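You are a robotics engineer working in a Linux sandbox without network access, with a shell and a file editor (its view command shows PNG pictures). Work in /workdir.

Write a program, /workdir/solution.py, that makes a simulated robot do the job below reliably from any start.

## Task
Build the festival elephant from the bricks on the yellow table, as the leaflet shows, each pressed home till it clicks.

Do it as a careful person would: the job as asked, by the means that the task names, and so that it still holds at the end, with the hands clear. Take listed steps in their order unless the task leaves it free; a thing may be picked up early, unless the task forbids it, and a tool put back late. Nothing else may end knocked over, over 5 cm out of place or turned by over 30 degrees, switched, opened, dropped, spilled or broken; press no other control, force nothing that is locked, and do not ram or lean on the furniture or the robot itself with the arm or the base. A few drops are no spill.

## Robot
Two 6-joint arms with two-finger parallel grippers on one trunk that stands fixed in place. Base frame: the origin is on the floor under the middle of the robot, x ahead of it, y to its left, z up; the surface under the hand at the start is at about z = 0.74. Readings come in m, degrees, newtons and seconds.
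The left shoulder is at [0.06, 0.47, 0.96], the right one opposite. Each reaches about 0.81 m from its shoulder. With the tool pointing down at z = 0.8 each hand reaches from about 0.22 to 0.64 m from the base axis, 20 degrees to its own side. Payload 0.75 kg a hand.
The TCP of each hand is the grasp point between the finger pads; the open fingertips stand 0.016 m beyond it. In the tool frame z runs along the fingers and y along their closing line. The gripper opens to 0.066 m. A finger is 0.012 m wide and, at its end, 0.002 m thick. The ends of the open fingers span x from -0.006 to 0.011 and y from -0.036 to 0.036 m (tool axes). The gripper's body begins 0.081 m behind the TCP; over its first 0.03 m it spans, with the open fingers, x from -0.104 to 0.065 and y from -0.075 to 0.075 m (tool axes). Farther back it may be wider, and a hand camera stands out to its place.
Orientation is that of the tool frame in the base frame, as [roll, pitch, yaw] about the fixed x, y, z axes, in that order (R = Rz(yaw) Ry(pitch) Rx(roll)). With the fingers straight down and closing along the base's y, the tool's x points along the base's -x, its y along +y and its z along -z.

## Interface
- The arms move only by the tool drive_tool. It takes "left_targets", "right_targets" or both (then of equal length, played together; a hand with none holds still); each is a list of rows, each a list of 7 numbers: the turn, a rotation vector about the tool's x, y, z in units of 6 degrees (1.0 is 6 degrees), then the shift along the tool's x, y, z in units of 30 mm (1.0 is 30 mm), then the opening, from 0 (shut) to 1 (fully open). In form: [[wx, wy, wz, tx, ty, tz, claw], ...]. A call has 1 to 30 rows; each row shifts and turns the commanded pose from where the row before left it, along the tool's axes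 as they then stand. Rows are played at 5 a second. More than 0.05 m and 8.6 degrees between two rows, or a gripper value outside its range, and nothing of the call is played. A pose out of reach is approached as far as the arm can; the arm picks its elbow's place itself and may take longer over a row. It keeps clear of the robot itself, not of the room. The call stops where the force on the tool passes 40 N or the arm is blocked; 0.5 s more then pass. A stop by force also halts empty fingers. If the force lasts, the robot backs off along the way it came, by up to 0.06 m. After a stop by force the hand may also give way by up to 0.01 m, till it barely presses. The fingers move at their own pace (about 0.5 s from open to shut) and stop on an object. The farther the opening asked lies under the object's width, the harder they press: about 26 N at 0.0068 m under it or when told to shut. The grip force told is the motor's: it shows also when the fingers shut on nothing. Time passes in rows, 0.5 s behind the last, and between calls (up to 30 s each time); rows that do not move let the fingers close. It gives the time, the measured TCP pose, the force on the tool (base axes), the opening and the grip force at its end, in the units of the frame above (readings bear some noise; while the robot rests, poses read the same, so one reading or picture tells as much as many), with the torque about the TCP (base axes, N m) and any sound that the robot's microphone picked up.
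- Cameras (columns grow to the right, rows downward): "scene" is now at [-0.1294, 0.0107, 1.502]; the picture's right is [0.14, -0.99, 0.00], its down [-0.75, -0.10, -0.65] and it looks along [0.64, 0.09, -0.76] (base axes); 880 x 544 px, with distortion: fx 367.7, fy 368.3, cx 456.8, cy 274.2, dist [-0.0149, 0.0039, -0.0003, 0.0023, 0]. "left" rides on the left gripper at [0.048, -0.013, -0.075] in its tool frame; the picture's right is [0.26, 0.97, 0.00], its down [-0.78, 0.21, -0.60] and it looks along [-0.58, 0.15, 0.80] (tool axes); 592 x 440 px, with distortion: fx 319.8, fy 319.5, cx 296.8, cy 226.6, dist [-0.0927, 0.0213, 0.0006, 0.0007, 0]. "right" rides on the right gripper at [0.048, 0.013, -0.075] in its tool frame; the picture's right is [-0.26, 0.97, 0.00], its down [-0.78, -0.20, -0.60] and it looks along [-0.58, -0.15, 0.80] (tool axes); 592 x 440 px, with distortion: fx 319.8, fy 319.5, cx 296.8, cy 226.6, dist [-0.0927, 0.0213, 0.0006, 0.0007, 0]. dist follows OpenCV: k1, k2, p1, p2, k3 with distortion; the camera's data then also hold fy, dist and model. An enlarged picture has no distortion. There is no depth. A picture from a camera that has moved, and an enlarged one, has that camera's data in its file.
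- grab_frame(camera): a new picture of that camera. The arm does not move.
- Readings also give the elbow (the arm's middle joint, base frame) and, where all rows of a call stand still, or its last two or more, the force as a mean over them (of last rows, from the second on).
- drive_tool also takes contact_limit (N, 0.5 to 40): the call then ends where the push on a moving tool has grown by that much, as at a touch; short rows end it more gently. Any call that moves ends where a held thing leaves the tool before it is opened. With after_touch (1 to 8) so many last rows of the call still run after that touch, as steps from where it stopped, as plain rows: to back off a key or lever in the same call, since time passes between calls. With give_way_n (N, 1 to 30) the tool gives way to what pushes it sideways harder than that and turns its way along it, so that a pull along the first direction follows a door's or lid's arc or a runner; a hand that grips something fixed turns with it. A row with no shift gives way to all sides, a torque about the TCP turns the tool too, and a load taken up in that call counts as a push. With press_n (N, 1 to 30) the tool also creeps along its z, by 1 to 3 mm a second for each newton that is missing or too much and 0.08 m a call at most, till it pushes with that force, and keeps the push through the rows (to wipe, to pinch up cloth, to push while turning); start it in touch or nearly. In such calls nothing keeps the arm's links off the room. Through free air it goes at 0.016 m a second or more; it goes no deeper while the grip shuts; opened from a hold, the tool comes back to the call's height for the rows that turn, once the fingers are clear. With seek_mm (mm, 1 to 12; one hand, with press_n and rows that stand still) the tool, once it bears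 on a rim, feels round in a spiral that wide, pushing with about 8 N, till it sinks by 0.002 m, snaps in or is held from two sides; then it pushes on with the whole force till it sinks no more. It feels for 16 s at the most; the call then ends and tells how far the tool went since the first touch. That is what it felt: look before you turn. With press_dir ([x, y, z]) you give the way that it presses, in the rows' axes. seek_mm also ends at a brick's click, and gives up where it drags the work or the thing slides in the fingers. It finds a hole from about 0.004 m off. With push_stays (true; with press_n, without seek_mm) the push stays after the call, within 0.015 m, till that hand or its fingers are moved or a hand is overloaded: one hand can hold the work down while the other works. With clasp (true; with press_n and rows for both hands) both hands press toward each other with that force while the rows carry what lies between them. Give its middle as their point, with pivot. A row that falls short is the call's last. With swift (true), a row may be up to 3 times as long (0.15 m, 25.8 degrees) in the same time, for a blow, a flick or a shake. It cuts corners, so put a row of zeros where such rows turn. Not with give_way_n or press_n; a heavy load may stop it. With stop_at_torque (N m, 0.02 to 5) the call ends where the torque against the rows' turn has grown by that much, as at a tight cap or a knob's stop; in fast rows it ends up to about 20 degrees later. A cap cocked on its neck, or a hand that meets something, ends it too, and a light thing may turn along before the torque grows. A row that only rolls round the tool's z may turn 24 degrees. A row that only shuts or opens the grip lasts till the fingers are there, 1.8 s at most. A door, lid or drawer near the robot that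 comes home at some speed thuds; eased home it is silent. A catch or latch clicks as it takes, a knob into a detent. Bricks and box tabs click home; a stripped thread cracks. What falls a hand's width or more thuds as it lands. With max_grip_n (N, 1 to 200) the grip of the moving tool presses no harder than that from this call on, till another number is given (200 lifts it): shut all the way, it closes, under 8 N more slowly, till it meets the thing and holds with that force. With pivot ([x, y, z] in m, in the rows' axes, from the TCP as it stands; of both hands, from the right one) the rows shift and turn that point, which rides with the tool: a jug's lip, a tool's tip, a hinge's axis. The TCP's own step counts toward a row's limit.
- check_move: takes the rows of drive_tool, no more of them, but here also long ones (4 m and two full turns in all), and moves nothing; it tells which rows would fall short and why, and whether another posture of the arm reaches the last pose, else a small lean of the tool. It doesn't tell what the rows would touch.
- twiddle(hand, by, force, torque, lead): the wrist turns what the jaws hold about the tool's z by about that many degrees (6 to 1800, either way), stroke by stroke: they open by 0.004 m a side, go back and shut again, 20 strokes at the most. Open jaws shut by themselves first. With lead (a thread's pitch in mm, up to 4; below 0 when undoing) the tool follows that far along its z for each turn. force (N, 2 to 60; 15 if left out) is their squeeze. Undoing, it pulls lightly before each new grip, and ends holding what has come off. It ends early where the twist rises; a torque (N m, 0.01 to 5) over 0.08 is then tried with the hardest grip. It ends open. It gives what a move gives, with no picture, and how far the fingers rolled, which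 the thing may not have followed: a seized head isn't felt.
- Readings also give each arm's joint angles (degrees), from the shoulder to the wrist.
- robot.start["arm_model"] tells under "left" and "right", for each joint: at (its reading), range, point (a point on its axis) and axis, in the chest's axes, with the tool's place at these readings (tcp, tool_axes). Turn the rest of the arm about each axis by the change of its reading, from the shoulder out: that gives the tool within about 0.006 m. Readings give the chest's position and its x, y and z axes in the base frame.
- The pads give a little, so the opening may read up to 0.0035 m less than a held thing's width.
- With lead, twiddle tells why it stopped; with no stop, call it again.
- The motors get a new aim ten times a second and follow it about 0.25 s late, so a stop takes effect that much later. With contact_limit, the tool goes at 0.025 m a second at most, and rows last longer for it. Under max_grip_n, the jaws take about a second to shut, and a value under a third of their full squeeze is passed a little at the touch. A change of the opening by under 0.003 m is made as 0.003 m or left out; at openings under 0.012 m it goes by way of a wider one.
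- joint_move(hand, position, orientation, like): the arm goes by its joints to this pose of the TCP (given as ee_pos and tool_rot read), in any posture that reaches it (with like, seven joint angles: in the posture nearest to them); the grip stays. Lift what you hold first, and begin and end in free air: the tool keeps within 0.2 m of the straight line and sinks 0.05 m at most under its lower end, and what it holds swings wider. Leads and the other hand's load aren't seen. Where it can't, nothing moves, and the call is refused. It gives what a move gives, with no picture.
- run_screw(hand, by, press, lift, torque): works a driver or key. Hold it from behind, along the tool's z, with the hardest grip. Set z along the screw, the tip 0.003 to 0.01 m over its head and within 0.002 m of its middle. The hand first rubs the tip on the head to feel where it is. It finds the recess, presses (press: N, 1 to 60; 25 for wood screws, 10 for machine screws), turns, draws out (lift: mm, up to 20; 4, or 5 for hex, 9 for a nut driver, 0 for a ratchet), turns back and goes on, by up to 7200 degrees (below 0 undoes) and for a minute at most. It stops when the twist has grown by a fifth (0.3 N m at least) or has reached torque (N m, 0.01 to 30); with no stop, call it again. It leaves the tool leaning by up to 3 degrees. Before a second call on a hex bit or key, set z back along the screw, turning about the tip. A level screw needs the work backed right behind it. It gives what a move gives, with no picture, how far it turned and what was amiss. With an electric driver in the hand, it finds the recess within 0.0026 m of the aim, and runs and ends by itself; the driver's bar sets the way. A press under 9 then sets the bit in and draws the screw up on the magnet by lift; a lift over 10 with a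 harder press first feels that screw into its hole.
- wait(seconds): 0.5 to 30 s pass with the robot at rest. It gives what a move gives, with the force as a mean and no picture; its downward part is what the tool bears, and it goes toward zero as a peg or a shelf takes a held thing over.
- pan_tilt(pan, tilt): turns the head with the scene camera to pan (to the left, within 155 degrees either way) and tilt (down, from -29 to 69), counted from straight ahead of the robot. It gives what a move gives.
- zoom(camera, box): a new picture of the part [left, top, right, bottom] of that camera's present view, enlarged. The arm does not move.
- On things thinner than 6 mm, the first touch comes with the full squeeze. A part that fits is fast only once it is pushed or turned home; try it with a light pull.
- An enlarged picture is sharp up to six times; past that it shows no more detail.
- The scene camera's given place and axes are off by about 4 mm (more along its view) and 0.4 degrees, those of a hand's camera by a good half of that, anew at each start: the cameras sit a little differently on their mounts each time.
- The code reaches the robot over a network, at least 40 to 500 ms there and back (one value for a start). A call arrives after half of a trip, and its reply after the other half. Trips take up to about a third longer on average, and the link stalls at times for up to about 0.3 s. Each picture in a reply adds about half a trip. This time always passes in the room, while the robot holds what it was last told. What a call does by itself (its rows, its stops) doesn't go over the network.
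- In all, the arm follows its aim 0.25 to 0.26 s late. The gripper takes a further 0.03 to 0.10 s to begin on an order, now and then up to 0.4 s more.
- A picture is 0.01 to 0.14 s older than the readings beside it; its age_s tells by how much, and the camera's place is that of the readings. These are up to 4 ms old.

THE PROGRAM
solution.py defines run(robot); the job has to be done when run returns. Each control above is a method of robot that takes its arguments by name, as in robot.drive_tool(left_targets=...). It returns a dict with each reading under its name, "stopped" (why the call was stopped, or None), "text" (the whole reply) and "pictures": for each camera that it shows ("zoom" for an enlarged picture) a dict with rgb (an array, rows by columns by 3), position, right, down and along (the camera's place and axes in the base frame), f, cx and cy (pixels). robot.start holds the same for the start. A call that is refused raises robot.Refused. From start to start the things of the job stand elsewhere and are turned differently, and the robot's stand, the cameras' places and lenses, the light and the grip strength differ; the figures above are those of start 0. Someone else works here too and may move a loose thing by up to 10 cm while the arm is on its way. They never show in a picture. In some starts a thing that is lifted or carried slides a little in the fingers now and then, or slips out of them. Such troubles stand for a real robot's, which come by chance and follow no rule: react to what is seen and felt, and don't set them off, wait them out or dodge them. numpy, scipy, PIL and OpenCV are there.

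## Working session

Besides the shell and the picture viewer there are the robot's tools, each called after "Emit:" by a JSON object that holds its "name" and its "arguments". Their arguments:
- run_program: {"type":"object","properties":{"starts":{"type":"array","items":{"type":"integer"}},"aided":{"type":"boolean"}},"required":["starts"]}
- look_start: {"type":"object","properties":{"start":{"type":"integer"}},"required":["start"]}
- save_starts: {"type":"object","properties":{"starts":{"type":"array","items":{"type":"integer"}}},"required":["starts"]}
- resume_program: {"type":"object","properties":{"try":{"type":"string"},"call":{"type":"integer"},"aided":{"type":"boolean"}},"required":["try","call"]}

Start 0 reads:
time: 0.0
left_ee_pos: [0.4154, 0.3488, 1.0165]
left_tool_rot: [179.8, -0.9, 179.9]
left_force: [-0.1, 0.0, -0.7]
left_ft_torque: [-0.02, -0.02, -0.02]
left_width: 0.066
left_finger_force: 0.0
left_joint angles: [18.8, 4.2, 0.0, 93.2, 0.1, 83.5, 18.7]
left_elbow: [0.137, 0.4441, 1.255]
right_ee_pos: [0.2815, -0.0619, 1.0744]
right_tool_rot: [-179.2, -0.4, -179.7]
right_force: [-0.1, -0.2, -0.1]
right_ft_torque: [-0.02, 0.01, -0.05]
right_width: 0.066
right_finger_force: 0.0
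right_joint angles: [61.5, 23.5, 0.0, 54.5, 0.0, 103.0, 61.1]
right_elbow: [0.143, -0.3171, 1.2109]
chest position: [-0.0, 0.0001, 0.96]
chest axes: [[1.0, 0.0, 0.0], [0.0, 1.0, 0.0], [0.0, 0.0, 1.0]]
head pan, tilt: [7.9, 49.4]
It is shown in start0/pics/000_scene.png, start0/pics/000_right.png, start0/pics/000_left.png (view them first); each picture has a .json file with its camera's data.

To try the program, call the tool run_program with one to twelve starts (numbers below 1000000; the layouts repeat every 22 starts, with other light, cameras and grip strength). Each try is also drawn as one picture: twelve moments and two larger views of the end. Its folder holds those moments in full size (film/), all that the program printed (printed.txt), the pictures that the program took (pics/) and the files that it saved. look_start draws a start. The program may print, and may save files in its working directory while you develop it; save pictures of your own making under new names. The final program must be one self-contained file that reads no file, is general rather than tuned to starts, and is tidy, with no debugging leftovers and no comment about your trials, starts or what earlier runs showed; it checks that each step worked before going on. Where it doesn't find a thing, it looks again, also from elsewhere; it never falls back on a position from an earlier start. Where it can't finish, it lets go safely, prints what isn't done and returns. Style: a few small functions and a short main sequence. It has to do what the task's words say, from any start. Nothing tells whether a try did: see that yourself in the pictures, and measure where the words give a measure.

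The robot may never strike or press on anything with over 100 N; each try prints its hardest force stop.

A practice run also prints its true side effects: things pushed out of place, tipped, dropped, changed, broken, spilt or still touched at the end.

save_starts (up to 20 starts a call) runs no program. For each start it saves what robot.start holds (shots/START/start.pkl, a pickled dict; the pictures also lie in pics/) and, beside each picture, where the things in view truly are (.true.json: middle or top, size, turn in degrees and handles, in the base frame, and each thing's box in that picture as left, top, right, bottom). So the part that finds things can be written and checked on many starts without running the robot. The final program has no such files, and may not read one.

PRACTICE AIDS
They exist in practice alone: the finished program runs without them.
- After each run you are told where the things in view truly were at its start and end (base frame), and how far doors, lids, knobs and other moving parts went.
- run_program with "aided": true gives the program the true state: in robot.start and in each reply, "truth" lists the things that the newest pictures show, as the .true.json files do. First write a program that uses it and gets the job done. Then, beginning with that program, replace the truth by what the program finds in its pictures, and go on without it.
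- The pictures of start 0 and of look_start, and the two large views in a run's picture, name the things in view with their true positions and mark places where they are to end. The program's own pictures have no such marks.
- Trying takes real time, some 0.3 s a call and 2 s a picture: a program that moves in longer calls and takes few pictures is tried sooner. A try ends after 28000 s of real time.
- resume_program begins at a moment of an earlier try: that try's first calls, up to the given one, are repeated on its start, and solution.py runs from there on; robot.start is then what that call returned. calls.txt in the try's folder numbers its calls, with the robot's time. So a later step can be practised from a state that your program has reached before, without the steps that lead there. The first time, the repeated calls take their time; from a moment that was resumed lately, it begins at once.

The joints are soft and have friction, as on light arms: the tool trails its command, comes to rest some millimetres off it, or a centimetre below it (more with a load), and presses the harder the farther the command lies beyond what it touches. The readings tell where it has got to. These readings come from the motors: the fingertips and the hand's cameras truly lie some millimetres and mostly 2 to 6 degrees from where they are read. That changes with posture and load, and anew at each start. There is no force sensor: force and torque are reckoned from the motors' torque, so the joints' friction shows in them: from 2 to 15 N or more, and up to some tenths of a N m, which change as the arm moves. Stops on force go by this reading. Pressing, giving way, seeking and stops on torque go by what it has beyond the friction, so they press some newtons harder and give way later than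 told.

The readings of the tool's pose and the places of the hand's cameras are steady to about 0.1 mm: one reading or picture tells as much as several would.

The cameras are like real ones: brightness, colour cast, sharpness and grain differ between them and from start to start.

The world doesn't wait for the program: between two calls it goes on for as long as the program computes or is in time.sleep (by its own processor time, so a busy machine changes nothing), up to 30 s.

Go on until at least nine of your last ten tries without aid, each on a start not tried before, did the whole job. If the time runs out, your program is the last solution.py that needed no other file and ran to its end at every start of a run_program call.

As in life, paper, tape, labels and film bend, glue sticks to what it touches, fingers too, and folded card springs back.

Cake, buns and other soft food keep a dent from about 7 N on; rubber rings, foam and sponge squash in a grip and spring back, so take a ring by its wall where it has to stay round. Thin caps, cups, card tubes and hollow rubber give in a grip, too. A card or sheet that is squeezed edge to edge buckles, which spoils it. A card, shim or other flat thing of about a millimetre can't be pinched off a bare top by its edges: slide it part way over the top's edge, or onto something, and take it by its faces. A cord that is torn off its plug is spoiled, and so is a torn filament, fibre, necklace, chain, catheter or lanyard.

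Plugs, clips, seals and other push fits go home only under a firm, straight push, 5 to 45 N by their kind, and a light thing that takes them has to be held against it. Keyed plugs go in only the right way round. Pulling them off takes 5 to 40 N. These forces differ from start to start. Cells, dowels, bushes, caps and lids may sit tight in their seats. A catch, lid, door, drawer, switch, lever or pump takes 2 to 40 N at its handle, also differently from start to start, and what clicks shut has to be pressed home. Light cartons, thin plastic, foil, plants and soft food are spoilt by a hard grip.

```bash
cd /workdir && ls -laR . | head -50 && for f in start0/pics/*.json; do echo $f; cat $f; echo; done; nproc; free -g; python3 -c "import cv2, numpy, scipy; print(cv2.__version__, numpy.__version__, scipy.__version__)"; python3 --version
```

```text
.:
total 16
drwxr-xr-x  4 agent agent 4096 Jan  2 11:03 .
drwxr-xr-x 22 root  root  4096 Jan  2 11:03 ..
drwxr-xr-x  2 agent agent 4096 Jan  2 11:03 pics
drwxr-xr-x  3 agent agent 4096 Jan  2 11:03 start0

./pics:
total 8
drwxr-xr-x 2 agent agent 4096 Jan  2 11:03 .
drwxr-xr-x 4 agent agent 4096 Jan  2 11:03 ..

./start0:
total 12
drwxr-xr-x 3 agent agent 4096 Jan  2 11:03 .
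drwxr-xr-x 4 agent agent 4096 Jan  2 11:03 ..
drwxr-xr-x 2 agent agent 4096 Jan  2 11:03 pics

./start0/pics:
total 1220
drwxr-xr-x 2 agent agent   4096 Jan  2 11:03 .
drwxr-xr-x 3 agent agent   4096 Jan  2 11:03 ..
-rw-r--r-- 1 agent agent    275 Jan  1  1970 000_left.json
-rw-r--r-- 1 agent agent 295718 Jan  1  1970 000_left.png
-rw-r--r-- 1 agent agent    279 Jan  1  1970 000_right.json
-rw-r--r-- 1 agent agent 398110 Jan  1  1970 000_right.png
-rw-r--r-- 1 agent agent    277 Jan  1  1970 000_scene.json
-rw-r--r-- 1 agent agent 524780 Jan  1  1970 000_scene.png
start0/pics/000_left.json
{"position": [0.3695, 0.3358, 1.0918], "right": [-0.2555, 0.9668, 0.0072], "down": [0.7854, 0.2031, 0.5847], "along": [0.5638, 0.155, -0.8112], "f": 319.8, "cx": 296.8, "cy": 226.6, "fy": 319.5, "dist": [-0.0927, 0.0213, 0.0006, 0.0007, 0], "model": "radial", "age_s": 0.049}
start0/pics/000_right.json
{"position": [0.2349, -0.0482, 1.1483], "right": [0.2502, 0.9681, -0.0168], "down": [0.7822, -0.1919, 0.5927], "along": [0.5706, -0.1615, -0.8052], "f": 319.8, "cx": 296.8, "cy": 226.6, "fy": 319.5, "dist": [-0.0927, 0.0213, 0.0006, 0.0007, 0], "model": "radial", "age_s": 0.041}
start0/pics/000_scene.json
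{"position": [-0.1294, 0.0107, 1.502], "right": [0.1375, -0.9905, 0.0], "down": [-0.7524, -0.1045, -0.6503], "along": [0.6442, 0.0894, -0.7596], "f": 367.7, "cx": 456.8, "cy": 274.2, "fy": 368.3, "dist": [-0.0149, 0.0039, -0.0003, 0.0023, 0], "model": "radial", "age_s": 0.024}
2
               total        used        free      shared  buff/cache   available
Mem:               3           0           3           0           0           3
Swap:              0           0           0
4.12.0 2.3.5 1.16.1
Python 3.13.15
```

View /workdir/start0/pics/000_scene.png

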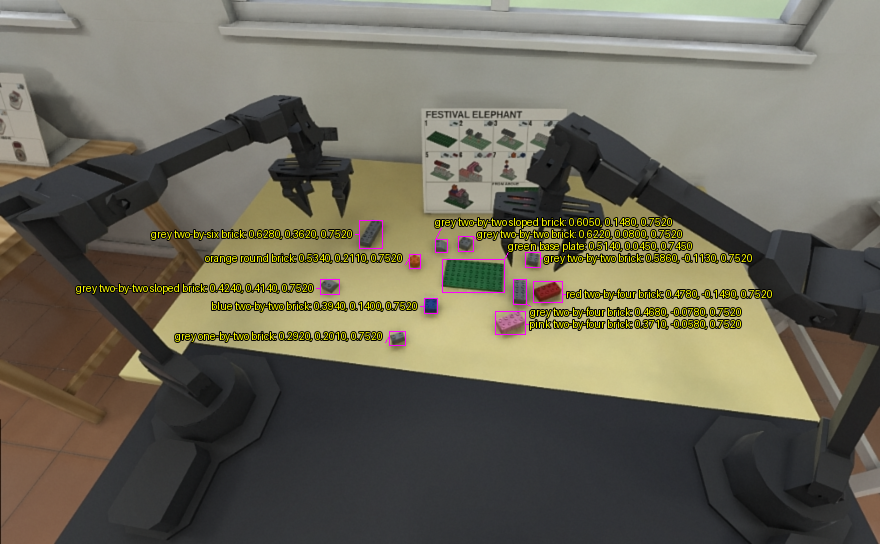

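View /workdir/start0/pics/000_right.png

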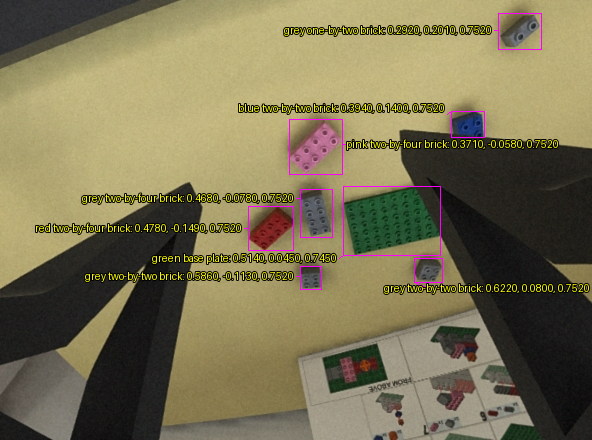

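View /workdir/start0/pics/000_left.png

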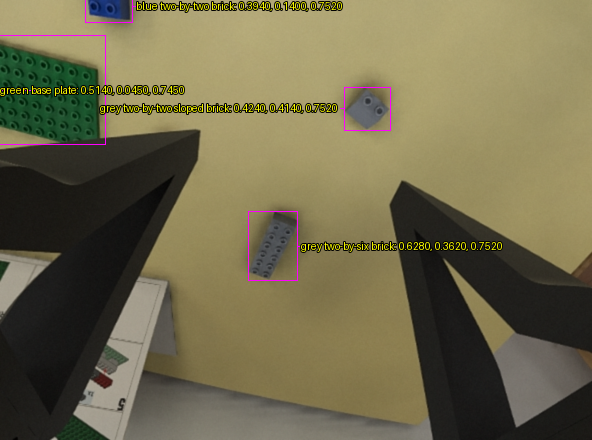

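Emit:
{"name": "save_starts", "arguments": {"starts": [0,1,2,3,4,5,6,7,8,9,10,11,12,13,14,15,16,17,18,19]}}

```text
shots/0: start.pkl, pics/000_scene.true.json, pics/000_right.true.json, pics/000_left.true.json
shots/1: start.pkl, pics/000_scene.true.json, pics/000_right.true.json, pics/000_left.true.json
shots/2: start.pkl, pics/000_scene.true.json, pics/000_right.true.json, pics/000_left.true.json
shots/3: start.pkl, pics/000_scene.true.json, pics/000_right.true.json, pics/000_left.true.json
shots/4: start.pkl, pics/000_scene.true.json, pics/000_right.true.json, pics/000_left.true.json
shots/5: start.pkl, pics/000_scene.true.json, pics/000_right.true.json, pics/000_left.true.json
shots/6: start.pkl, pics/000_scene.true.json, pics/000_right.true.json, pics/000_left.true.json
shots/7: start.pkl, pics/000_scene.true.json, pics/000_right.true.json, pics/000_left.true.json
shots/8: start.pkl, pics/000_scene.true.json, pics/000_right.true.json, pics/000_left.true.json
shots/9: start.pkl, pics/000_scene.true.json, pics/000_right.true.json, pics/000_left.true.json
shots/10: start.pkl, pics/000_scene.true.json, pics/000_right.true.json, pics/000_left.true.json
shots/11: start.pkl, pics/000_scene.true.json, pics/000_right.true.json, pics/000_left.true.json
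shots/12: start.pkl, pics/000_scene.true.json, pics/000_right.true.json, pics/000_left.true.json
shots/13: start.pkl, pics/000_scene.true.json, pics/000_right.true.json, pics/000_left.true.json
shots/14: start.pkl, pics/000_scene.true.json, pics/000_right.true.json, pics/000_left.true.json
shots/15: start.pkl, pics/000_scene.true.json, pics/000_right.true.json, pics/000_left.true.json
shots/16: start.pkl, pics/000_scene.true.json, pics/000_right.true.json, pics/000_left.true.json
shots/17: start.pkl, pics/000_scene.true.json, pics/000_right.true.json, pics/000_left.true.json
shots/18: start.pkl, pics/000_scene.true.json, pics/000_right.true.json, pics/000_left.true.json
shots/19: start.pkl, pics/000_scene.true.json, pics/000_right.true.json, pics/000_left.true.json
```

```bash
cd /workdir && ls -R shots | head -40; cat shots/0/pics/000_scene.true.json
```

```text
shots:
0
1
10
11
12
13
14
15
16
17
18
19
2
3
4
5
6
7
8
9

shots/0:
pics
start.pkl

shots/0/pics:
000_left.json
000_left.png
000_left.true.json
000_right.json
000_right.png
000_right.true.json
000_scene.json
000_scene.png
000_scene.true.json

shots/1:
pics
start.pkl
{"time_s": 0.0, "things": [{"name": "green base plate", "centre": [0.514, 0.045, 0.745], "size": [0.16, 0.096, 0.011], "yaw": -89.0, "tilt": 0, "foot_top_z": [0.74, 0.751], "box": [442, 259, 504, 292]}, {"name": "grey two-by-two brick", "centre": [0.622, 0.08, 0.752], "size": [0.032, 0.032, 0.023], "yaw": -113.0, "tilt": 0, "foot_top_z": [0.74, 0.763], "box": [458, 236, 473, 251]}, {"name": "grey two-by-two brick", "centre": [0.586, -0.113, 0.752], "size": [0.032, 0.032, 0.023], "yaw": -100.0, "tilt": 0, "foot_top_z": [0.74, 0.763], "box": [525, 252, 540, 267]}, {"name": "grey two-by-six brick", "centre": [0.628, 0.362, 0.752], "size": [0.096, 0.032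, 0.023], "yaw": 173.0, "tilt": 0, "foot_top_z": [0.74, 0.763], "box": [359, 220, 382, 248]}, {"name": "grey two-by-two sloped brick", "centre": [0.605, 0.148, 0.752], "size": [0.032, 0.032, 0.023], "yaw": -82.0, "tilt": 0, "foot_top_z": [0.74, 0.763], "box": [435, 239, 447, 252]}, {"name": "grey one-by-two brick", "centre": [0.292, 0.201, 0.752], "size": [0.032, 0.016, 0.023], "yaw": 121.0, "tilt": 0, "foot_top_z": [0.74, 0.763], "box": [389, 331, 405, 345]}, {"name": "red two-by-four brick", "centre": [0.478, -0.149, 0.752], "size": [0.064, 0.032, 0.023], "yaw": 122.0, "tilt": 0, "foot_top_z": [0.74, 0.763], "box": [533, 281, 562, 302]}, {"name": "grey two-by-four brick", "centre": [0.468, -0.078, 0.752], "size": [0.064, 0.032, 0.023], "yaw": -179.0, "tilt": 0, "foot_top_z": [0.74, 0.763], "box": [513, 279, 526, 304]}, {"name": "pink two-by-four brick", "centre": [0.371, -0.058, 0.752], "size": [0.064, 0.032, 0.023], "yaw": 122.0, "tilt": 0, "foot_top_z": [0.74, 0.763], "box": [495, 311, 525, 334]}, {"name": "grey two-by-two sloped brick", "centre": [0.424, 0.414, 0.752], "size": [0.032, 0.032, 0.023], "yaw": -21.0, "tilt": 0, "foot_top_z": [0.74, 0.763], "box": [320, 279, 339, 294]}, {"name": "blue two-by-two brick", "centre": [0.394, 0.14, 0.752], "size": [0.032, 0.032, 0.023], "yaw": 96.0, "tilt": 0, "foot_top_z": [0.74, 0.763], "box": [424, 298, 437, 313]}, {"name": "orange round brick", "centre": [0.534, 0.211, 0.752], "size": [0.032, 0.032, 0.023], "yaw": -37.0, "tilt": 0, "foot_top_z": [0.74, 0.763], "box": [409, 254, 420, 268]}]}
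```

```bash
cd /workdir && python3 -c "
import pickle, json, numpy as np
s=pickle.load(open('shots/0/start.pkl','rb'))
for k,v in s.items():
    if k=='pictures':
        for c,p in v.items():
            print(c,{a:(b if a!='rgb' else b.shape) for a,b in p.items()})
    else: print(k,':',v)
"
for i in $(seq 0 19); do python3 -c "
import json
t=json.load(open('shots/$i/pics/000_scene.true.json'))
print($i, len(t['things']), '; '.join('%s %s %s'%(x['name'].replace(' brick','').replace('-by-','x'),x['centre'],x['yaw']) for x in t['things'][:1]), sorted(x['name'].replace(' brick','').replace('-by-','x') for x in t['things'][1:]))
"; done
```

```text
stopped : None
text : time: 0.0
left_ee_pos: [0.4154, 0.3488, 1.0165]
left_tool_rot: [179.8, -0.9, 179.9]
left_force: [-0.1, 0.0, -0.7]
left_ft_torque: [-0.02, -0.02, -0.02]
left_width: 0.066
left_finger_force: 0.0
left_joint angles: [18.8, 4.2, 0.0, 93.2, 0.1, 83.5, 18.7]
left_elbow: [0.137, 0.4441, 1.255]
right_ee_pos: [0.2815, -0.0619, 1.0744]
right_tool_rot: [-179.2, -0.4, -179.7]
right_force: [-0.1, -0.2, -0.1]
right_ft_torque: [-0.02, 0.01, -0.05]
right_width: 0.066
right_finger_force: 0.0
right_joint angles: [61.5, 23.5, 0.0, 54.5, 0.0, 103.0, 61.1]
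right_elbow: [0.143, -0.3171, 1.2109]
chest position: [-0.0, 0.0001, 0.96]
chest axes: [[1.0, 0.0, 0.0], [0.0, 1.0, 0.0], [0.0, 0.0, 1.0]]
head pan, tilt: [7.9, 49.4]
time : 0.0
left_ee_pos : [0.4154, 0.3488, 1.0165]
left_tool_rot : [179.8, -0.9, 179.9]
left_force : [-0.1, 0.0, -0.7]
left_ft_torque : [-0.02, -0.02, -0.02]
left_width : 0.066
left_finger_force : 0.0
left_joint angles : [18.8, 4.2, 0.0, 93.2, 0.1, 83.5, 18.7]
left_elbow : [0.137, 0.4441, 1.255]
right_ee_pos : [0.2815, -0.0619, 1.0744]
right_tool_rot : [-179.2, -0.4, -179.7]
right_force : [-0.1, -0.2, -0.1]
right_ft_torque : [-0.02, 0.01, -0.05]
right_width : 0.066
right_finger_force : 0.0
right_joint angles : [61.5, 23.5, 0.0, 54.5, 0.0, 103.0, 61.1]
right_elbow : [0.143, -0.3171, 1.2109]
chest position : [-0.0, 0.0001, 0.96]
chest axes : [[1.0, 0.0, 0.0], [0.0, 1.0, 0.0], [0.0, 0.0, 1.0]]
head pan, tilt : [7.9, 49.4]
scene {'position': array([-0.1294,  0.0107,  1.502 ]), 'right': array([ 0.1375, -0.9905,  0.    ]), 'down': array([-0.7524, -0.1045, -0.6503]), 'along': array([ 0.6442,  0.0894, -0.7596]), 'f': 367.7, 'cx': 456.8, 'cy': 274.2, 'fy': 368.3, 'dist': array([-0.0149,  0.0039, -0.0003,  0.0023,  0.    ]), 'model': 'radial', 'age_s': 0.024, 'rgb': (544, 880, 3)}
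right {'position': array([ 0.2349, -0.0482,  1.1483]), 'right': array([ 0.2502,  0.9681, -0.0168]), 'down': array([ 0.7822, -0.1919,  0.5927]), 'along': array([ 0.5706, -0.1615, -0.8052]), 'f': 319.8, 'cx': 296.8, 'cy': 226.6, 'fy': 319.5, 'dist': array([-0.0927,  0.0213,  0.0006,  0.0007,  0.    ]), 'model': 'radial', 'age_s': 0.041, 'rgb': (440, 592, 3)}
left {'position': array([0.3695, 0.3358, 1.0918]), 'right': array([-0.2555,  0.9668,  0.0072]), 'down': array([0.7854, 0.2031, 0.5847]), 'along': array([ 0.5638,  0.155 , -0.8112]), 'f': 319.8, 'cx': 296.8, 'cy': 226.6, 'fy': 319.5, 'dist': array([-0.0927,  0.0213,  0.0006,  0.0007,  0.    ]), 'model': 'radial', 'age_s': 0.049, 'rgb': (440, 592, 3)}
arm_model : {'left': {'at': [18.79, 4.17, 0.0, 93.22, 0.1, 83.54, 18.68], 'range': [[-175.0, 175.0], [-104.0, 70.0], [0.0, 0.0], [2.0, 178.0], [-175.0, 175.0], [-105.0, 126.0], [-175.0, 175.0]], 'point': [[0.06, 0.47, -0.0481], [0.06, 0.47, 0.0], [0.06, 0.47, 0.0], [0.1369, 0.4438, 0.2949], [0.3247, 0.38, 0.2691], [0.4185, 0.348, 0.2563], [0.4169, 0.3484, 0.1516]], 'axis': [[0.0, 0.0, -1.0], [0.3221, 0.9467, 0.0], [0.0, 0.0, 0.0], [0.3221, 0.9467, 0.0], [-0.9388, 0.3194, 0.1286], [0.3219, 0.9468, -0.0018], [0.016, -0.0035, 0.9999]], 'slides': [False, False, False, False, False, False, False], 'tcp': [0.4154, 0.3487, 0.0566], 'tool_axes': [[-0.9999, 0.0009, 0.0152], [0.0009, 1.0, 0.0035], [-0.0152, 0.0035, -0.9999]]}, 'right': {'at': [61.49, 23.49, 0.0, 54.47, 0.03, 103.02, 61.13], 'range': [[-175.0, 175.0], [-104.0, 70.0], [0.0, 0.0], [2.0, 178.0], [-175.0, 175.0], [-105.0, 126.0], [-175.0, 175.0]], 'point': [[0.06, -0.47, -0.048], [0.06, -0.47, 0.0], [0.06, -0.47, 0.0], [0.1431, -0.3169, 0.2514], [0.2365, -0.145, 0.2931], [0.2832, -0.0591, 0.314], [0.2823, -0.0606, 0.2093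]], 'axis': [[0.0, 0.0, 1.0], [-0.8788, 0.4773, 0.0], [0.0, 0.0, 0.0], [-0.8788, 0.4773, 0.0], [0.4668, 0.8594, 0.2086], [-0.8788, 0.4772, 0.0005], [-0.0086, -0.0147, -0.9999]], 'slides': [False, False, False, False, False, False, False], 'tcp': [0.2815, -0.062, 0.1143], 'tool_axes': [[-1.0, -0.0056, 0.0079], [-0.0057, 0.9999, -0.0147], [-0.0078, -0.0147, -0.9999]]}}
0 12 green base plate [0.514, 0.045, 0.745] -89.0 ['blue twoxtwo', 'grey onextwo', 'grey twoxfour', 'grey twoxsix', 'grey twoxtwo', 'grey twoxtwo', 'grey twoxtwo sloped', 'grey twoxtwo sloped', 'orange round', 'pink twoxfour', 'red twoxfour']
1 12 green base plate [0.501, -0.263, 0.745] -92.0 ['blue twoxtwo', 'grey onextwo', 'grey twoxfour', 'grey twoxsix', 'grey twoxtwo', 'grey twoxtwo', 'grey twoxtwo sloped', 'grey twoxtwo sloped', 'orange round', 'pink twoxfour', 'red twoxfour']
2 12 green base plate [0.439, -0.247, 0.745] -105.0 ['blue twoxtwo', 'grey onextwo', 'grey twoxfour', 'grey twoxsix', 'grey twoxtwo', 'grey twoxtwo', 'grey twoxtwo sloped', 'grey twoxtwo sloped', 'orange round', 'pink twoxfour', 'red twoxfour']
3 12 green base plate [0.302, 0.004, 0.745] -70.0 ['blue twoxtwo', 'grey onextwo', 'grey twoxfour', 'grey twoxsix', 'grey twoxtwo', 'grey twoxtwo', 'grey twoxtwo sloped', 'grey twoxtwo sloped', 'orange round', 'pink twoxfour', 'red twoxfour']
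4 12 green base plate [0.39, 0.274, 0.745] -79.0 ['blue twoxtwo', 'grey onextwo', 'grey twoxfour', 'grey twoxsix', 'grey twoxtwo', 'grey twoxtwo', 'grey twoxtwo sloped', 'grey twoxtwo sloped', 'orange round', 'pink twoxfour', 'red twoxfour']
5 12 green base plate [0.357, 0.001, 0.745] -152.0 ['blue twoxtwo', 'grey onextwo', 'grey twoxfour', 'grey twoxsix', 'grey twoxtwo', 'grey twoxtwo', 'grey twoxtwo sloped', 'grey twoxtwo sloped', 'orange round', 'pink twoxfour', 'red twoxfour']
6 12 green base plate [0.492, 0.069, 0.745] -167.0 ['blue twoxtwo', 'grey onextwo', 'grey twoxfour', 'grey twoxsix', 'grey twoxtwo', 'grey twoxtwo', 'grey twoxtwo sloped', 'grey twoxtwo sloped', 'orange round', 'pink twoxfour', 'red twoxfour']
7 12 green base plate [0.485, -0.016, 0.745] -67.0 ['blue twoxtwo', 'grey onextwo', 'grey twoxfour', 'grey twoxsix', 'grey twoxtwo', 'grey twoxtwo', 'grey twoxtwo sloped', 'grey twoxtwo sloped', 'orange round', 'pink twoxfour', 'red twoxfour']
8 12 green base plate [0.481, 0.042, 0.745] 0.0 ['blue twoxtwo', 'grey onextwo', 'grey twoxfour', 'grey twoxsix', 'grey twoxtwo', 'grey twoxtwo', 'grey twoxtwo sloped', 'grey twoxtwo sloped', 'orange round', 'pink twoxfour', 'red twoxfour']
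9 12 green base plate [0.647, 0.199, 0.745] 84.0 ['blue twoxtwo', 'grey onextwo', 'grey twoxfour', 'grey twoxsix', 'grey twoxtwo', 'grey twoxtwo', 'grey twoxtwo sloped', 'grey twoxtwo sloped', 'orange round', 'pink twoxfour', 'red twoxfour']
10 12 green base plate [0.524, -0.123, 0.745] 98.0 ['blue twoxtwo', 'grey onextwo', 'grey twoxfour', 'grey twoxsix', 'grey twoxtwo', 'grey twoxtwo', 'grey twoxtwo sloped', 'grey twoxtwo sloped', 'orange round', 'pink twoxfour', 'red twoxfour']
11 12 green base plate [0.354, 0.065, 0.745] -67.0 ['blue twoxtwo', 'grey onextwo', 'grey twoxfour', 'grey twoxsix', 'grey twoxtwo', 'grey twoxtwo', 'grey twoxtwo sloped', 'grey twoxtwo sloped', 'orange round', 'pink twoxfour', 'red twoxfour']
12 12 green base plate [0.519, 0.189, 0.745] -92.0 ['blue twoxtwo', 'grey onextwo', 'grey twoxfour', 'grey twoxsix', 'grey twoxtwo', 'grey twoxtwo', 'grey twoxtwo sloped', 'grey twoxtwo sloped', 'orange round', 'pink twoxfour', 'red twoxfour']
13 12 green base plate [0.389, -0.071, 0.745] 7.0 ['blue twoxtwo', 'grey onextwo', 'grey twoxfour', 'grey twoxsix', 'grey twoxtwo', 'grey twoxtwo', 'grey twoxtwo sloped', 'grey twoxtwo sloped', 'orange round', 'pink twoxfour', 'red twoxfour']
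14 12 green base plate [0.509, -0.184, 0.745] 89.0 ['blue twoxtwo', 'grey onextwo', 'grey twoxfour', 'grey twoxsix', 'grey twoxtwo', 'grey twoxtwo', 'grey twoxtwo sloped', 'grey twoxtwo sloped', 'orange round', 'pink twoxfour', 'red twoxfour']
15 12 green base plate [0.412, -0.101, 0.745] -94.0 ['blue twoxtwo', 'grey onextwo', 'grey twoxfour', 'grey twoxsix', 'grey twoxtwo', 'grey twoxtwo', 'grey twoxtwo sloped', 'grey twoxtwo sloped', 'orange round', 'pink twoxfour', 'red twoxfour']
16 12 green base plate [0.307, -0.08, 0.745] -82.0 ['blue twoxtwo', 'grey onextwo', 'grey twoxfour', 'grey twoxsix', 'grey twoxtwo', 'grey twoxtwo', 'grey twoxtwo sloped', 'grey twoxtwo sloped', 'orange round', 'pink twoxfour', 'red twoxfour']
17 12 green base plate [0.329, 0.199, 0.745] 11.0 ['blue twoxtwo', 'grey onextwo', 'grey twoxfour', 'grey twoxsix', 'grey twoxtwo', 'grey twoxtwo', 'grey twoxtwo sloped', 'grey twoxtwo sloped', 'orange round', 'pink twoxfour', 'red twoxfour']
18 12 green base plate [0.484, 0.053, 0.745] -90.0 ['blue twoxtwo', 'grey onextwo', 'grey twoxfour', 'grey twoxsix', 'grey twoxtwo', 'grey twoxtwo', 'grey twoxtwo sloped', 'grey twoxtwo sloped', 'orange round', 'pink twoxfour', 'red twoxfour']
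19 12 green base plate [0.537, -0.039, 0.745] -72.0 ['blue twoxtwo', 'grey onextwo', 'grey twoxfour', 'grey twoxsix', 'grey twoxtwo', 'grey twoxtwo', 'grey twoxtwo sloped', 'grey twoxtwo sloped', 'orange round', 'pink twoxfour', 'red twoxfour']
```

```bash
cd /workdir && python3 -c "
from PIL import Image
ims=[Image.open(f'shots/{i}/pics/000_scene.png') for i in range(1,7)]
W,H=ims[0].size
m=Image.new('RGB',(W*2,H*3))
for k,im in enumerate(ims): m.paste(im,((k%2)*W,(k//2)*H))
m.save('pics/m1.png')
"
```

```text
(no output)
```

View /workdir/pics/m1.png

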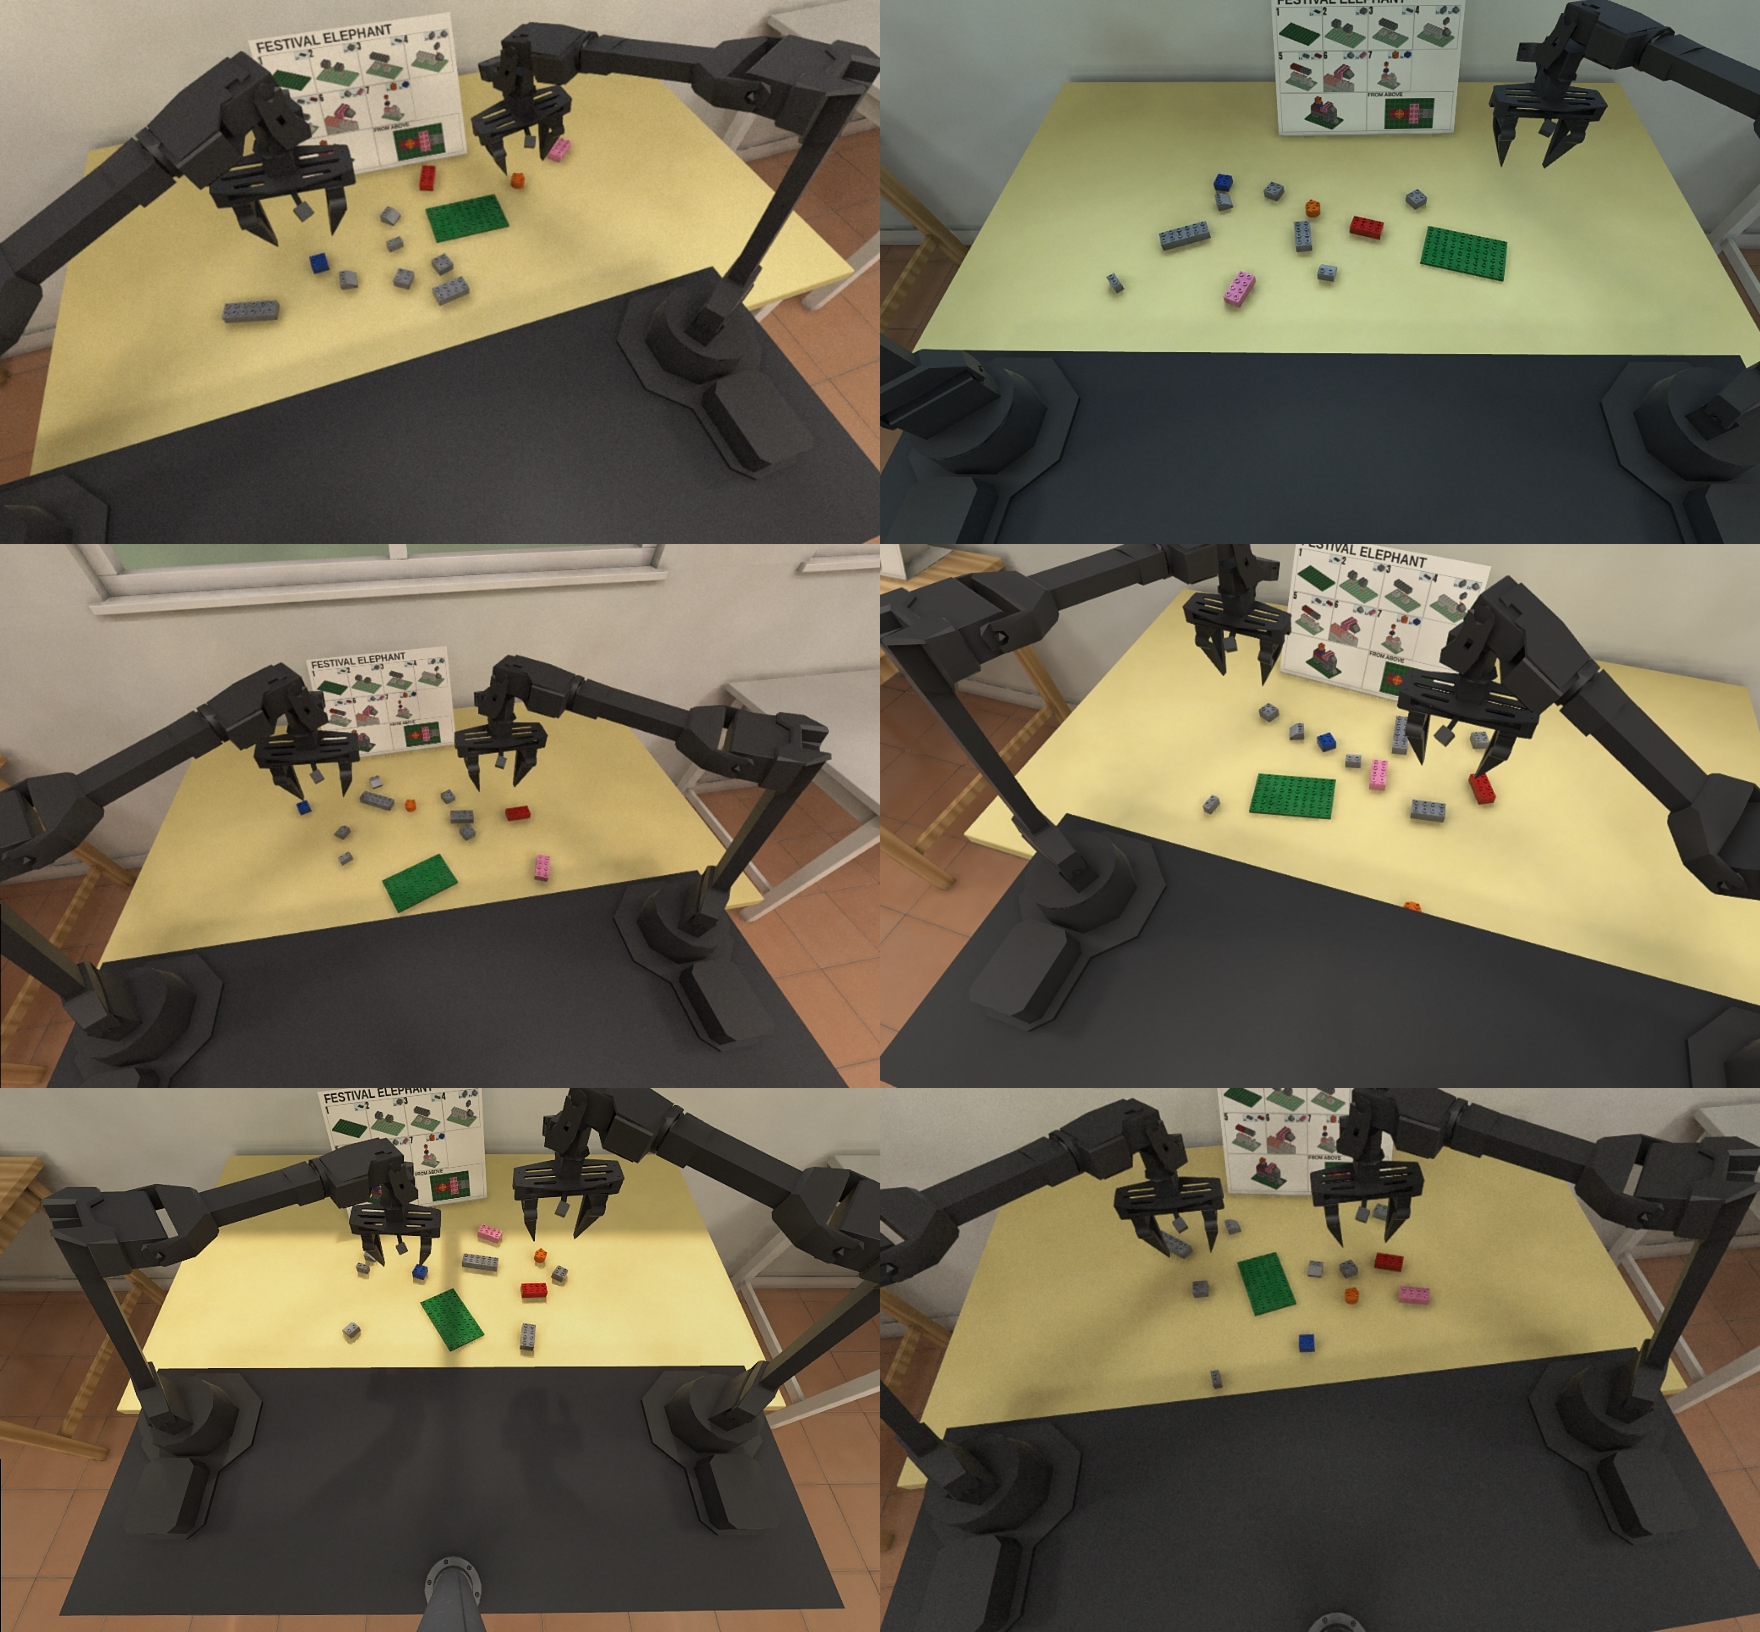

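```bash
cd /workdir && cat > solution.py <<'EOF'
import numpy as np
from PIL import Image
def run(robot):
    r = robot.pan_tilt(pan=-12, tilt=40)
    print(r['text']); print(r.keys())
    r = robot.grab_frame(camera='scene')
    print(r['text']); print(r.keys())
    p = r['pictures']['scene']
    Image.fromarray(p['rgb']).save('sc.png')
EOF
python3 - <<'EOF'
import pickle
for i in range(20):
    s=pickle.load(open(f'/workdir/shots/{i}/start.pkl','rb'))
    p=s['pictures']['scene']
    print(i,s['head pan, tilt'],p['position'],p['f'],p['rgb'].shape,s['chest position'],s['left_ee_pos'],s['right_ee_pos'], s['arm_model']['left']['point'][1], s['pictures']['left']['f'], s['pictures']['left']['rgb'].shape)
EOF
```

```text
0 [7.9, 49.4] [-0.1294  0.0107  1.502 ] 367.7 (544, 880, 3) [-0.0, 0.0001, 0.96] [0.4154, 0.3488, 1.0165] [0.2815, -0.0619, 1.0744] [0.06, 0.47, 0.0] 319.8 (440, 592, 3)
1 [-18.5, 54.6] [-0.1375 -0.0233  1.4951] 468.2 (544, 880, 3) [0.0001, 0.0001, 0.9599] [0.2853, 0.0373, 1.0563] [0.3964, -0.3181, 0.9707] [0.06, 0.47, 0.0] 319.8 (440, 592, 3)
2 [0.4, 54.8] [-1.3400e-01  5.0000e-04  1.4949e+00] 476.2 (544, 880, 3) [0.0001, 0.0, 0.9599] [0.3486, 0.6916, 1.0679] [0.4294, -0.28, 0.9984] [0.06, 0.47, 0.0] 319.8 (440, 592, 3)
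3 [-9.4, 50.7] [-0.131  -0.0126  1.5002] 353.5 (544, 880, 3) [0.0001, 0.0001, 0.9599] [0.3207, 0.148, 1.0663] [0.3151, -0.1589, 1.0466] [0.06, 0.47, 0.0] 319.8 (440, 592, 3)
4 [17.1, 55.0] [-0.1374  0.0215  1.4947] 478.3 (544, 880, 3) [-0.0001, -0.0004, 0.96] [0.406, 0.3387, 1.0184] [0.2888, 0.0008, 1.0476] [0.06, 0.47, 0.0] 319.8 (440, 592, 3)
5 [-0.8, 63.2] [-1.4350e-01 -9.0000e-04  1.4849e+00] 356.2 (544, 880, 3) [0.0, 0.0, 0.9602] [0.3382, 0.0979, 0.9755] [0.312, -0.1653, 1.065] [0.06, 0.47, 0.0] 319.8 (440, 592, 3)
6 [-7.5, 60.9] [-0.1413 -0.0087  1.4874] 416.3 (544, 880, 3) [-0.0, 0.0, 0.9603] [0.3829, 0.164, 0.9839] [0.3336, -0.1137, 1.0211] [0.06, 0.47, 0.0] 319.8 (440, 592, 3)
7 [19.0, 49.2] [-0.1327  0.0256  1.5023] 422.6 (544, 880, 3) [-0.0001, -0.0002, 0.9601] [0.449, 0.2868, 0.9788] [0.347, -0.06, 0.9979] [0.06, 0.47, 0.0] 319.8 (440, 592, 3)
8 [13.9, 62.7] [-0.1449  0.0154  1.4854] 398.3 (544, 880, 3) [-0.0, -0.0001, 0.9601] [0.3431, 0.2383, 1.0787] [0.2829, -0.0575, 1.0605] [0.06, 0.47, 0.0] 319.8 (440, 592, 3)
9 [1.0, 59.6] [-1.393e-01  1.200e-03  1.489e+00] 366.2 (544, 880, 3) [0.0, 0.0, 0.9601] [0.309, 0.1718, 1.0695] [0.3382, -0.0967, 0.9859] [0.06, 0.47, 0.0] 319.8 (440, 592, 3)
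10 [-16.8, 46.2] [-0.1293 -0.0234  1.5064] 430.5 (544, 880, 3) [-0.0001, 0.0001, 0.9599] [0.3241, 0.1401, 1.0463] [0.3207, -0.1464, 1.0003] [0.06, 0.47, 0.0] 319.8 (440, 592, 3)
11 [-2.7, 59.8] [-0.1396 -0.0032  1.4887] 418.0 (544, 880, 3) [-0.0001, 0.0001, 0.9602] [0.3596, 0.3302, 1.0208] [0.3495, -0.0429, 1.0218] [0.06, 0.47, 0.0] 319.8 (440, 592, 3)
12 [22.0, 42.1] [-0.1287  0.0316  1.5125] 365.9 (544, 880, 3) [-0.0001, 0.0, 0.9601] [0.3854, 0.3742, 1.0222] [0.3516, -0.0246, 1.0143] [0.06, 0.47, 0.0] 319.8 (440, 592, 3)
13 [-3.4, 47.5] [-0.1271 -0.0047  1.5046] 361.2 (544, 880, 3) [-0.0, 0.0, 0.9599] [0.266, 0.1138, 1.0681] [0.3362, -0.1046, 1.0089] [0.06, 0.47, 0.0] 319.8 (440, 592, 3)
14 [2.7, 47.6] [-0.1272  0.0038  1.5044] 376.3 (544, 880, 3) [-0.0001, -0.0, 0.9601] [0.3467, 0.0599, 1.004] [0.3888, -0.3072, 1.0569] [0.06, 0.47, 0.0] 319.8 (440, 592, 3)
15 [11.1, 55.0] [-0.1332  0.0146  1.491 ] 407.6 (544, 880, 3) [-0.0001, 0.0001, 0.96] [0.3928, 0.1376, 0.9484] [0.4141, -0.2164, 0.9884] [0.06, 0.47, 0.0] 319.8 (440, 592, 3)
16 [-1.2, 60.3] [-1.4010e-01 -1.4000e-03  1.4881e+00] 415.9 (544, 880, 3) [-0.0, 0.0001, 0.96] [0.4402, 0.3448, 1.0172] [0.2809, -0.0656, 1.0713] [0.06, 0.47, 0.0] 319.8 (440, 592, 3)
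17 [-3.1, 52.5] [-0.1317 -0.0041  1.4978] 479.1 (544, 880, 3) [-0.0, 0.0, 0.9601] [0.3499, 0.2281, 1.0219] [0.3514, -0.0257, 1.0175] [0.06, 0.47, 0.0] 319.8 (440, 592, 3)
18 [-4.0, 61.7] [-0.1419 -0.0045  1.4865] 416.5 (544, 880, 3) [0.0, -0.0001, 0.9599] [0.361, 0.2092, 1.0205] [0.3248, -0.137, 1.0331] [0.06, 0.47, 0.0] 319.8 (440, 592, 3)
19 [1.0, 41.7] [-1.222e-01  1.500e-03  1.513e+00] 361.6 (544, 880, 3) [-0.0001, 0.0001, 0.96] [0.3187, 0.1523, 1.0536] [0.2741, -0.088, 1.0748] [0.06, 0.47, 0.0] 319.8 (440, 592, 3)
```

Emit:
{"name": "run_program", "arguments": {"starts": [2]}}

```text
start 2: the program ran to its end; ended at 1 s after 2 calls; force stops 0; side effects: none; picture: runs/002_start2/film.png
truly, at the start (base frame, m): green base plate middle [0.439, -0.247, 0.745], turned -105.0 degrees; grey two-by-two brick middle [0.599, 0.141, 0.752], turned 63.0 degrees; grey two-by-two brick middle [0.577, -0.164, 0.752], turned -54.0 degrees; grey two-by-six brick middle [0.474, 0.311, 0.752], turned 111.0 degrees; grey two-by-two sloped brick middle [0.569, 0.246, 0.752], turned -70.0 degrees; grey one-by-two brick middle [0.359, 0.421, 0.752], turned -140.0 degrees; red two-by-four brick middle [0.497, -0.056, 0.752], turned -106.0 degrees; grey two-by-four brick middle [0.474, 0.073, 0.752], turned -173.0 degrees; pink two-by-four brick middle [0.347, 0.184, 0.752], turned -22.0 degrees; grey two-by-two sloped brick middle [0.389, 0.022, 0.752], turned -11.0 degrees; blue two-by-two brick middle [0.624, 0.255, 0.752], turned 79.0 degrees; orange round brick middle [0.548, 0.055, 0.752], turned -28.0 degrees
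truly, at the end (base frame, m): green base plate middle [0.439, -0.247, 0.745], turned -105.0 degrees; grey two-by-two brick middle [0.599, 0.141, 0.752], turned 63.0 degrees; grey two-by-two brick middle [0.577, -0.164, 0.752], turned -54.0 degrees; grey two-by-six brick middle [0.474, 0.311, 0.752], turned 111.0 degrees; grey two-by-two sloped brick middle [0.569, 0.246, 0.752], turned -70.0 degrees; grey one-by-two brick middle [0.359, 0.421, 0.752], turned -140.0 degrees; red two-by-four brick middle [0.497, -0.056, 0.752], turned -106.0 degrees; grey two-by-four brick middle [0.474, 0.073, 0.752], turned -173.0 degrees; pink two-by-four brick middle [0.347, 0.184, 0.752], turned -22.0 degrees; grey two-by-two sloped brick middle [0.389, 0.022, 0.752], turned -11.0 degrees; blue two-by-two brick middle [0.624, 0.255, 0.752], turned 79.0 degrees; orange round brick middle [0.548, 0.055, 0.752], turned -28.0 degrees
time: 1.2
left_ee_pos: [0.3485, 0.6917, 1.0679]
left_tool_rot: [-179.2, -1.4, -179.9]
left_force: [0.4, 0.0, 0.4]
left_ft_torque: [0.03, 0.06, 0.0]
left_width: 0.066
left_finger_force: 0.1
left_joint angles: [-37.4, 2.0, 0.0, 86.2, -0.2, 93.5, -37.3]
left_elbow: [0.115, 0.512, 1.2581]
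right_ee_pos: [0.4294, -0.2799, 0.9984]
right_tool_rot: [-179.5, -0.8, -179.8]
right_force: [0.6, 0.2, 0.7]
right_ft_torque: [0.01, 0.03, -0.02]
right_width: 0.066
right_finger_force: 0.1
right_joint angles: [27.3, 12.2, 0.0, 85.9, -0.1, 82.8, 27.1]
right_elbow: [0.1679, -0.4141, 1.2409]
chest position: [0.0001, 0.0, 0.9599]
chest axes: [[1.0, 0.0, 0.0], [0.0, 1.0, 0.0], [0.0, 0.0, 1.0]]
head pan, tilt: [-12.0, 40.1]
dict_keys(['stopped', 'text', 'time', 'left_ee_pos', 'left_tool_rot', 'left_force', 'left_ft_torque', 'left_width', 'left_finger_force', 'left_joint angles', 'left_elbow', 'right_ee_pos', 'right_tool_rot', 'right_force', 'right_ft_torque', 'right_width', 'right_finger_force', 'right_joint angles', 'right_elbow', 'chest position', 'chest axes', 'head pan, tilt', 'pictures'])
taken
dict_keys(['stopped', 'text', 'taken', 'pictures'])
```

```bash
cd /workdir && ls -R runs/002_start2 | head -30; cat runs/002_start2/calls.txt
```

```text
runs/002_start2:
calls.txt
film
film.png
pics
printed.txt
sc.png
solution.py

runs/002_start2/film:
00_0s.png
01_0s.png
02_0s.png
03_1s.png
04_1s.png
05_1s.png
06_1s.png
07_1s.png
08_1s.png
09_1s.png
10_1s.png
11_1s.png

runs/002_start2/pics:
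000_left.json
000_left.png
000_right.json
000_right.png
000_scene.json
000_scene.png
1 1.2 s pan_tilt
2 1.3 s grab_frame
```

View /workdir/runs/002_start2/film.png

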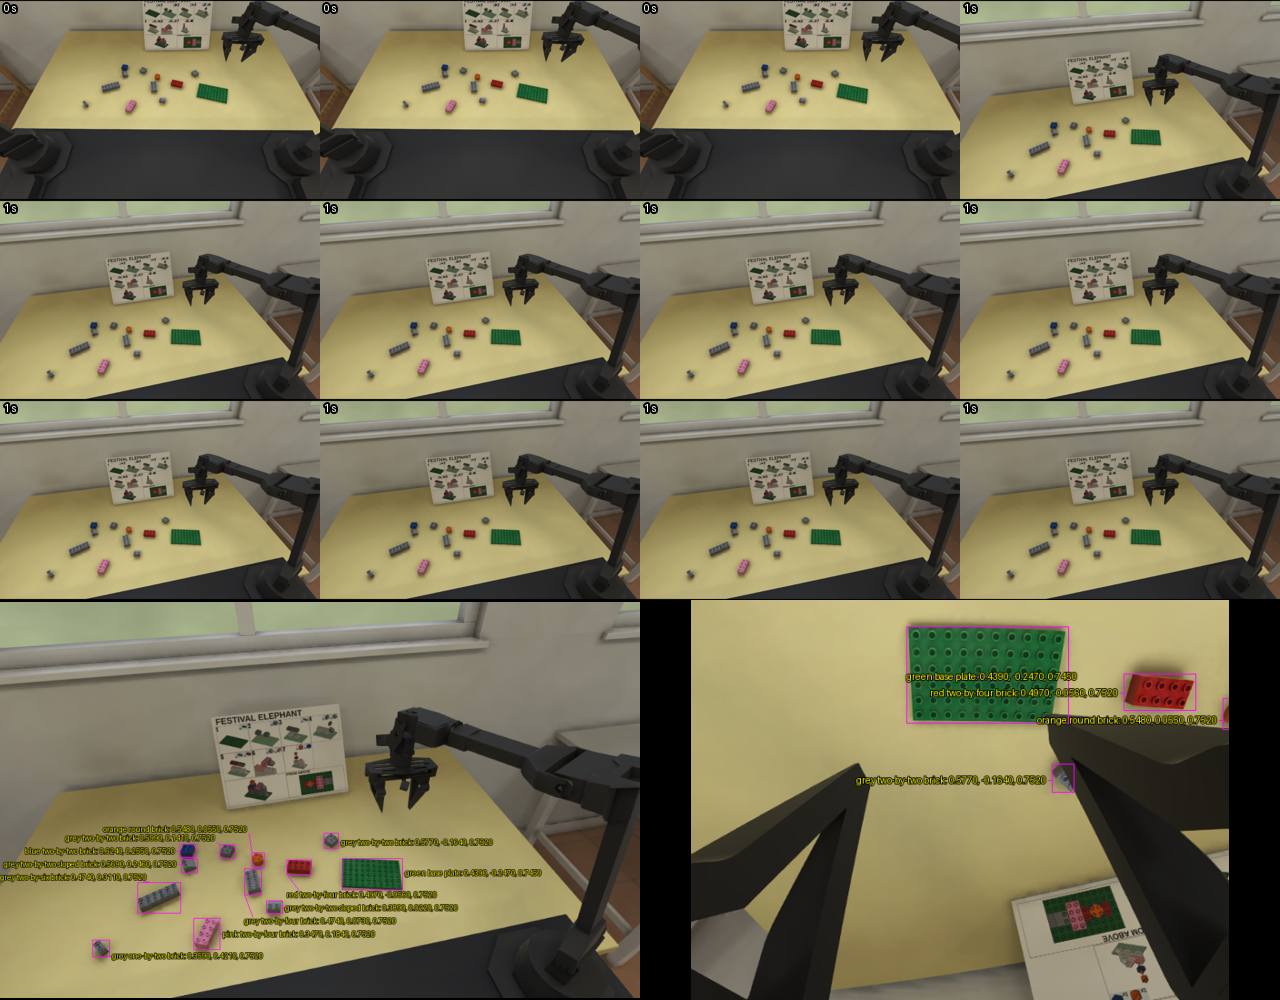

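```bash
cd /workdir && cat > solution.py <<'EOF'
import numpy as np
from PIL import Image
def run(robot):
    r = robot.pan_tilt(pan=-12, tilt=40)
    for i,b in enumerate([[280,135,490,295],[285,160,390,225],[375,150,480,215],[290,200,395,265],[300,230,405,295],[385,220,490,285]]):
        r = robot.zoom(camera='scene', box=b)
        p = r['pictures']['zoom']
        print(r['text'], {a:(b if a!='rgb' else b.shape) for a,b in p.items()})
        Image.fromarray(p['rgb']).save(f'z{i}.png')
EOF
```

```text
(no output)
```

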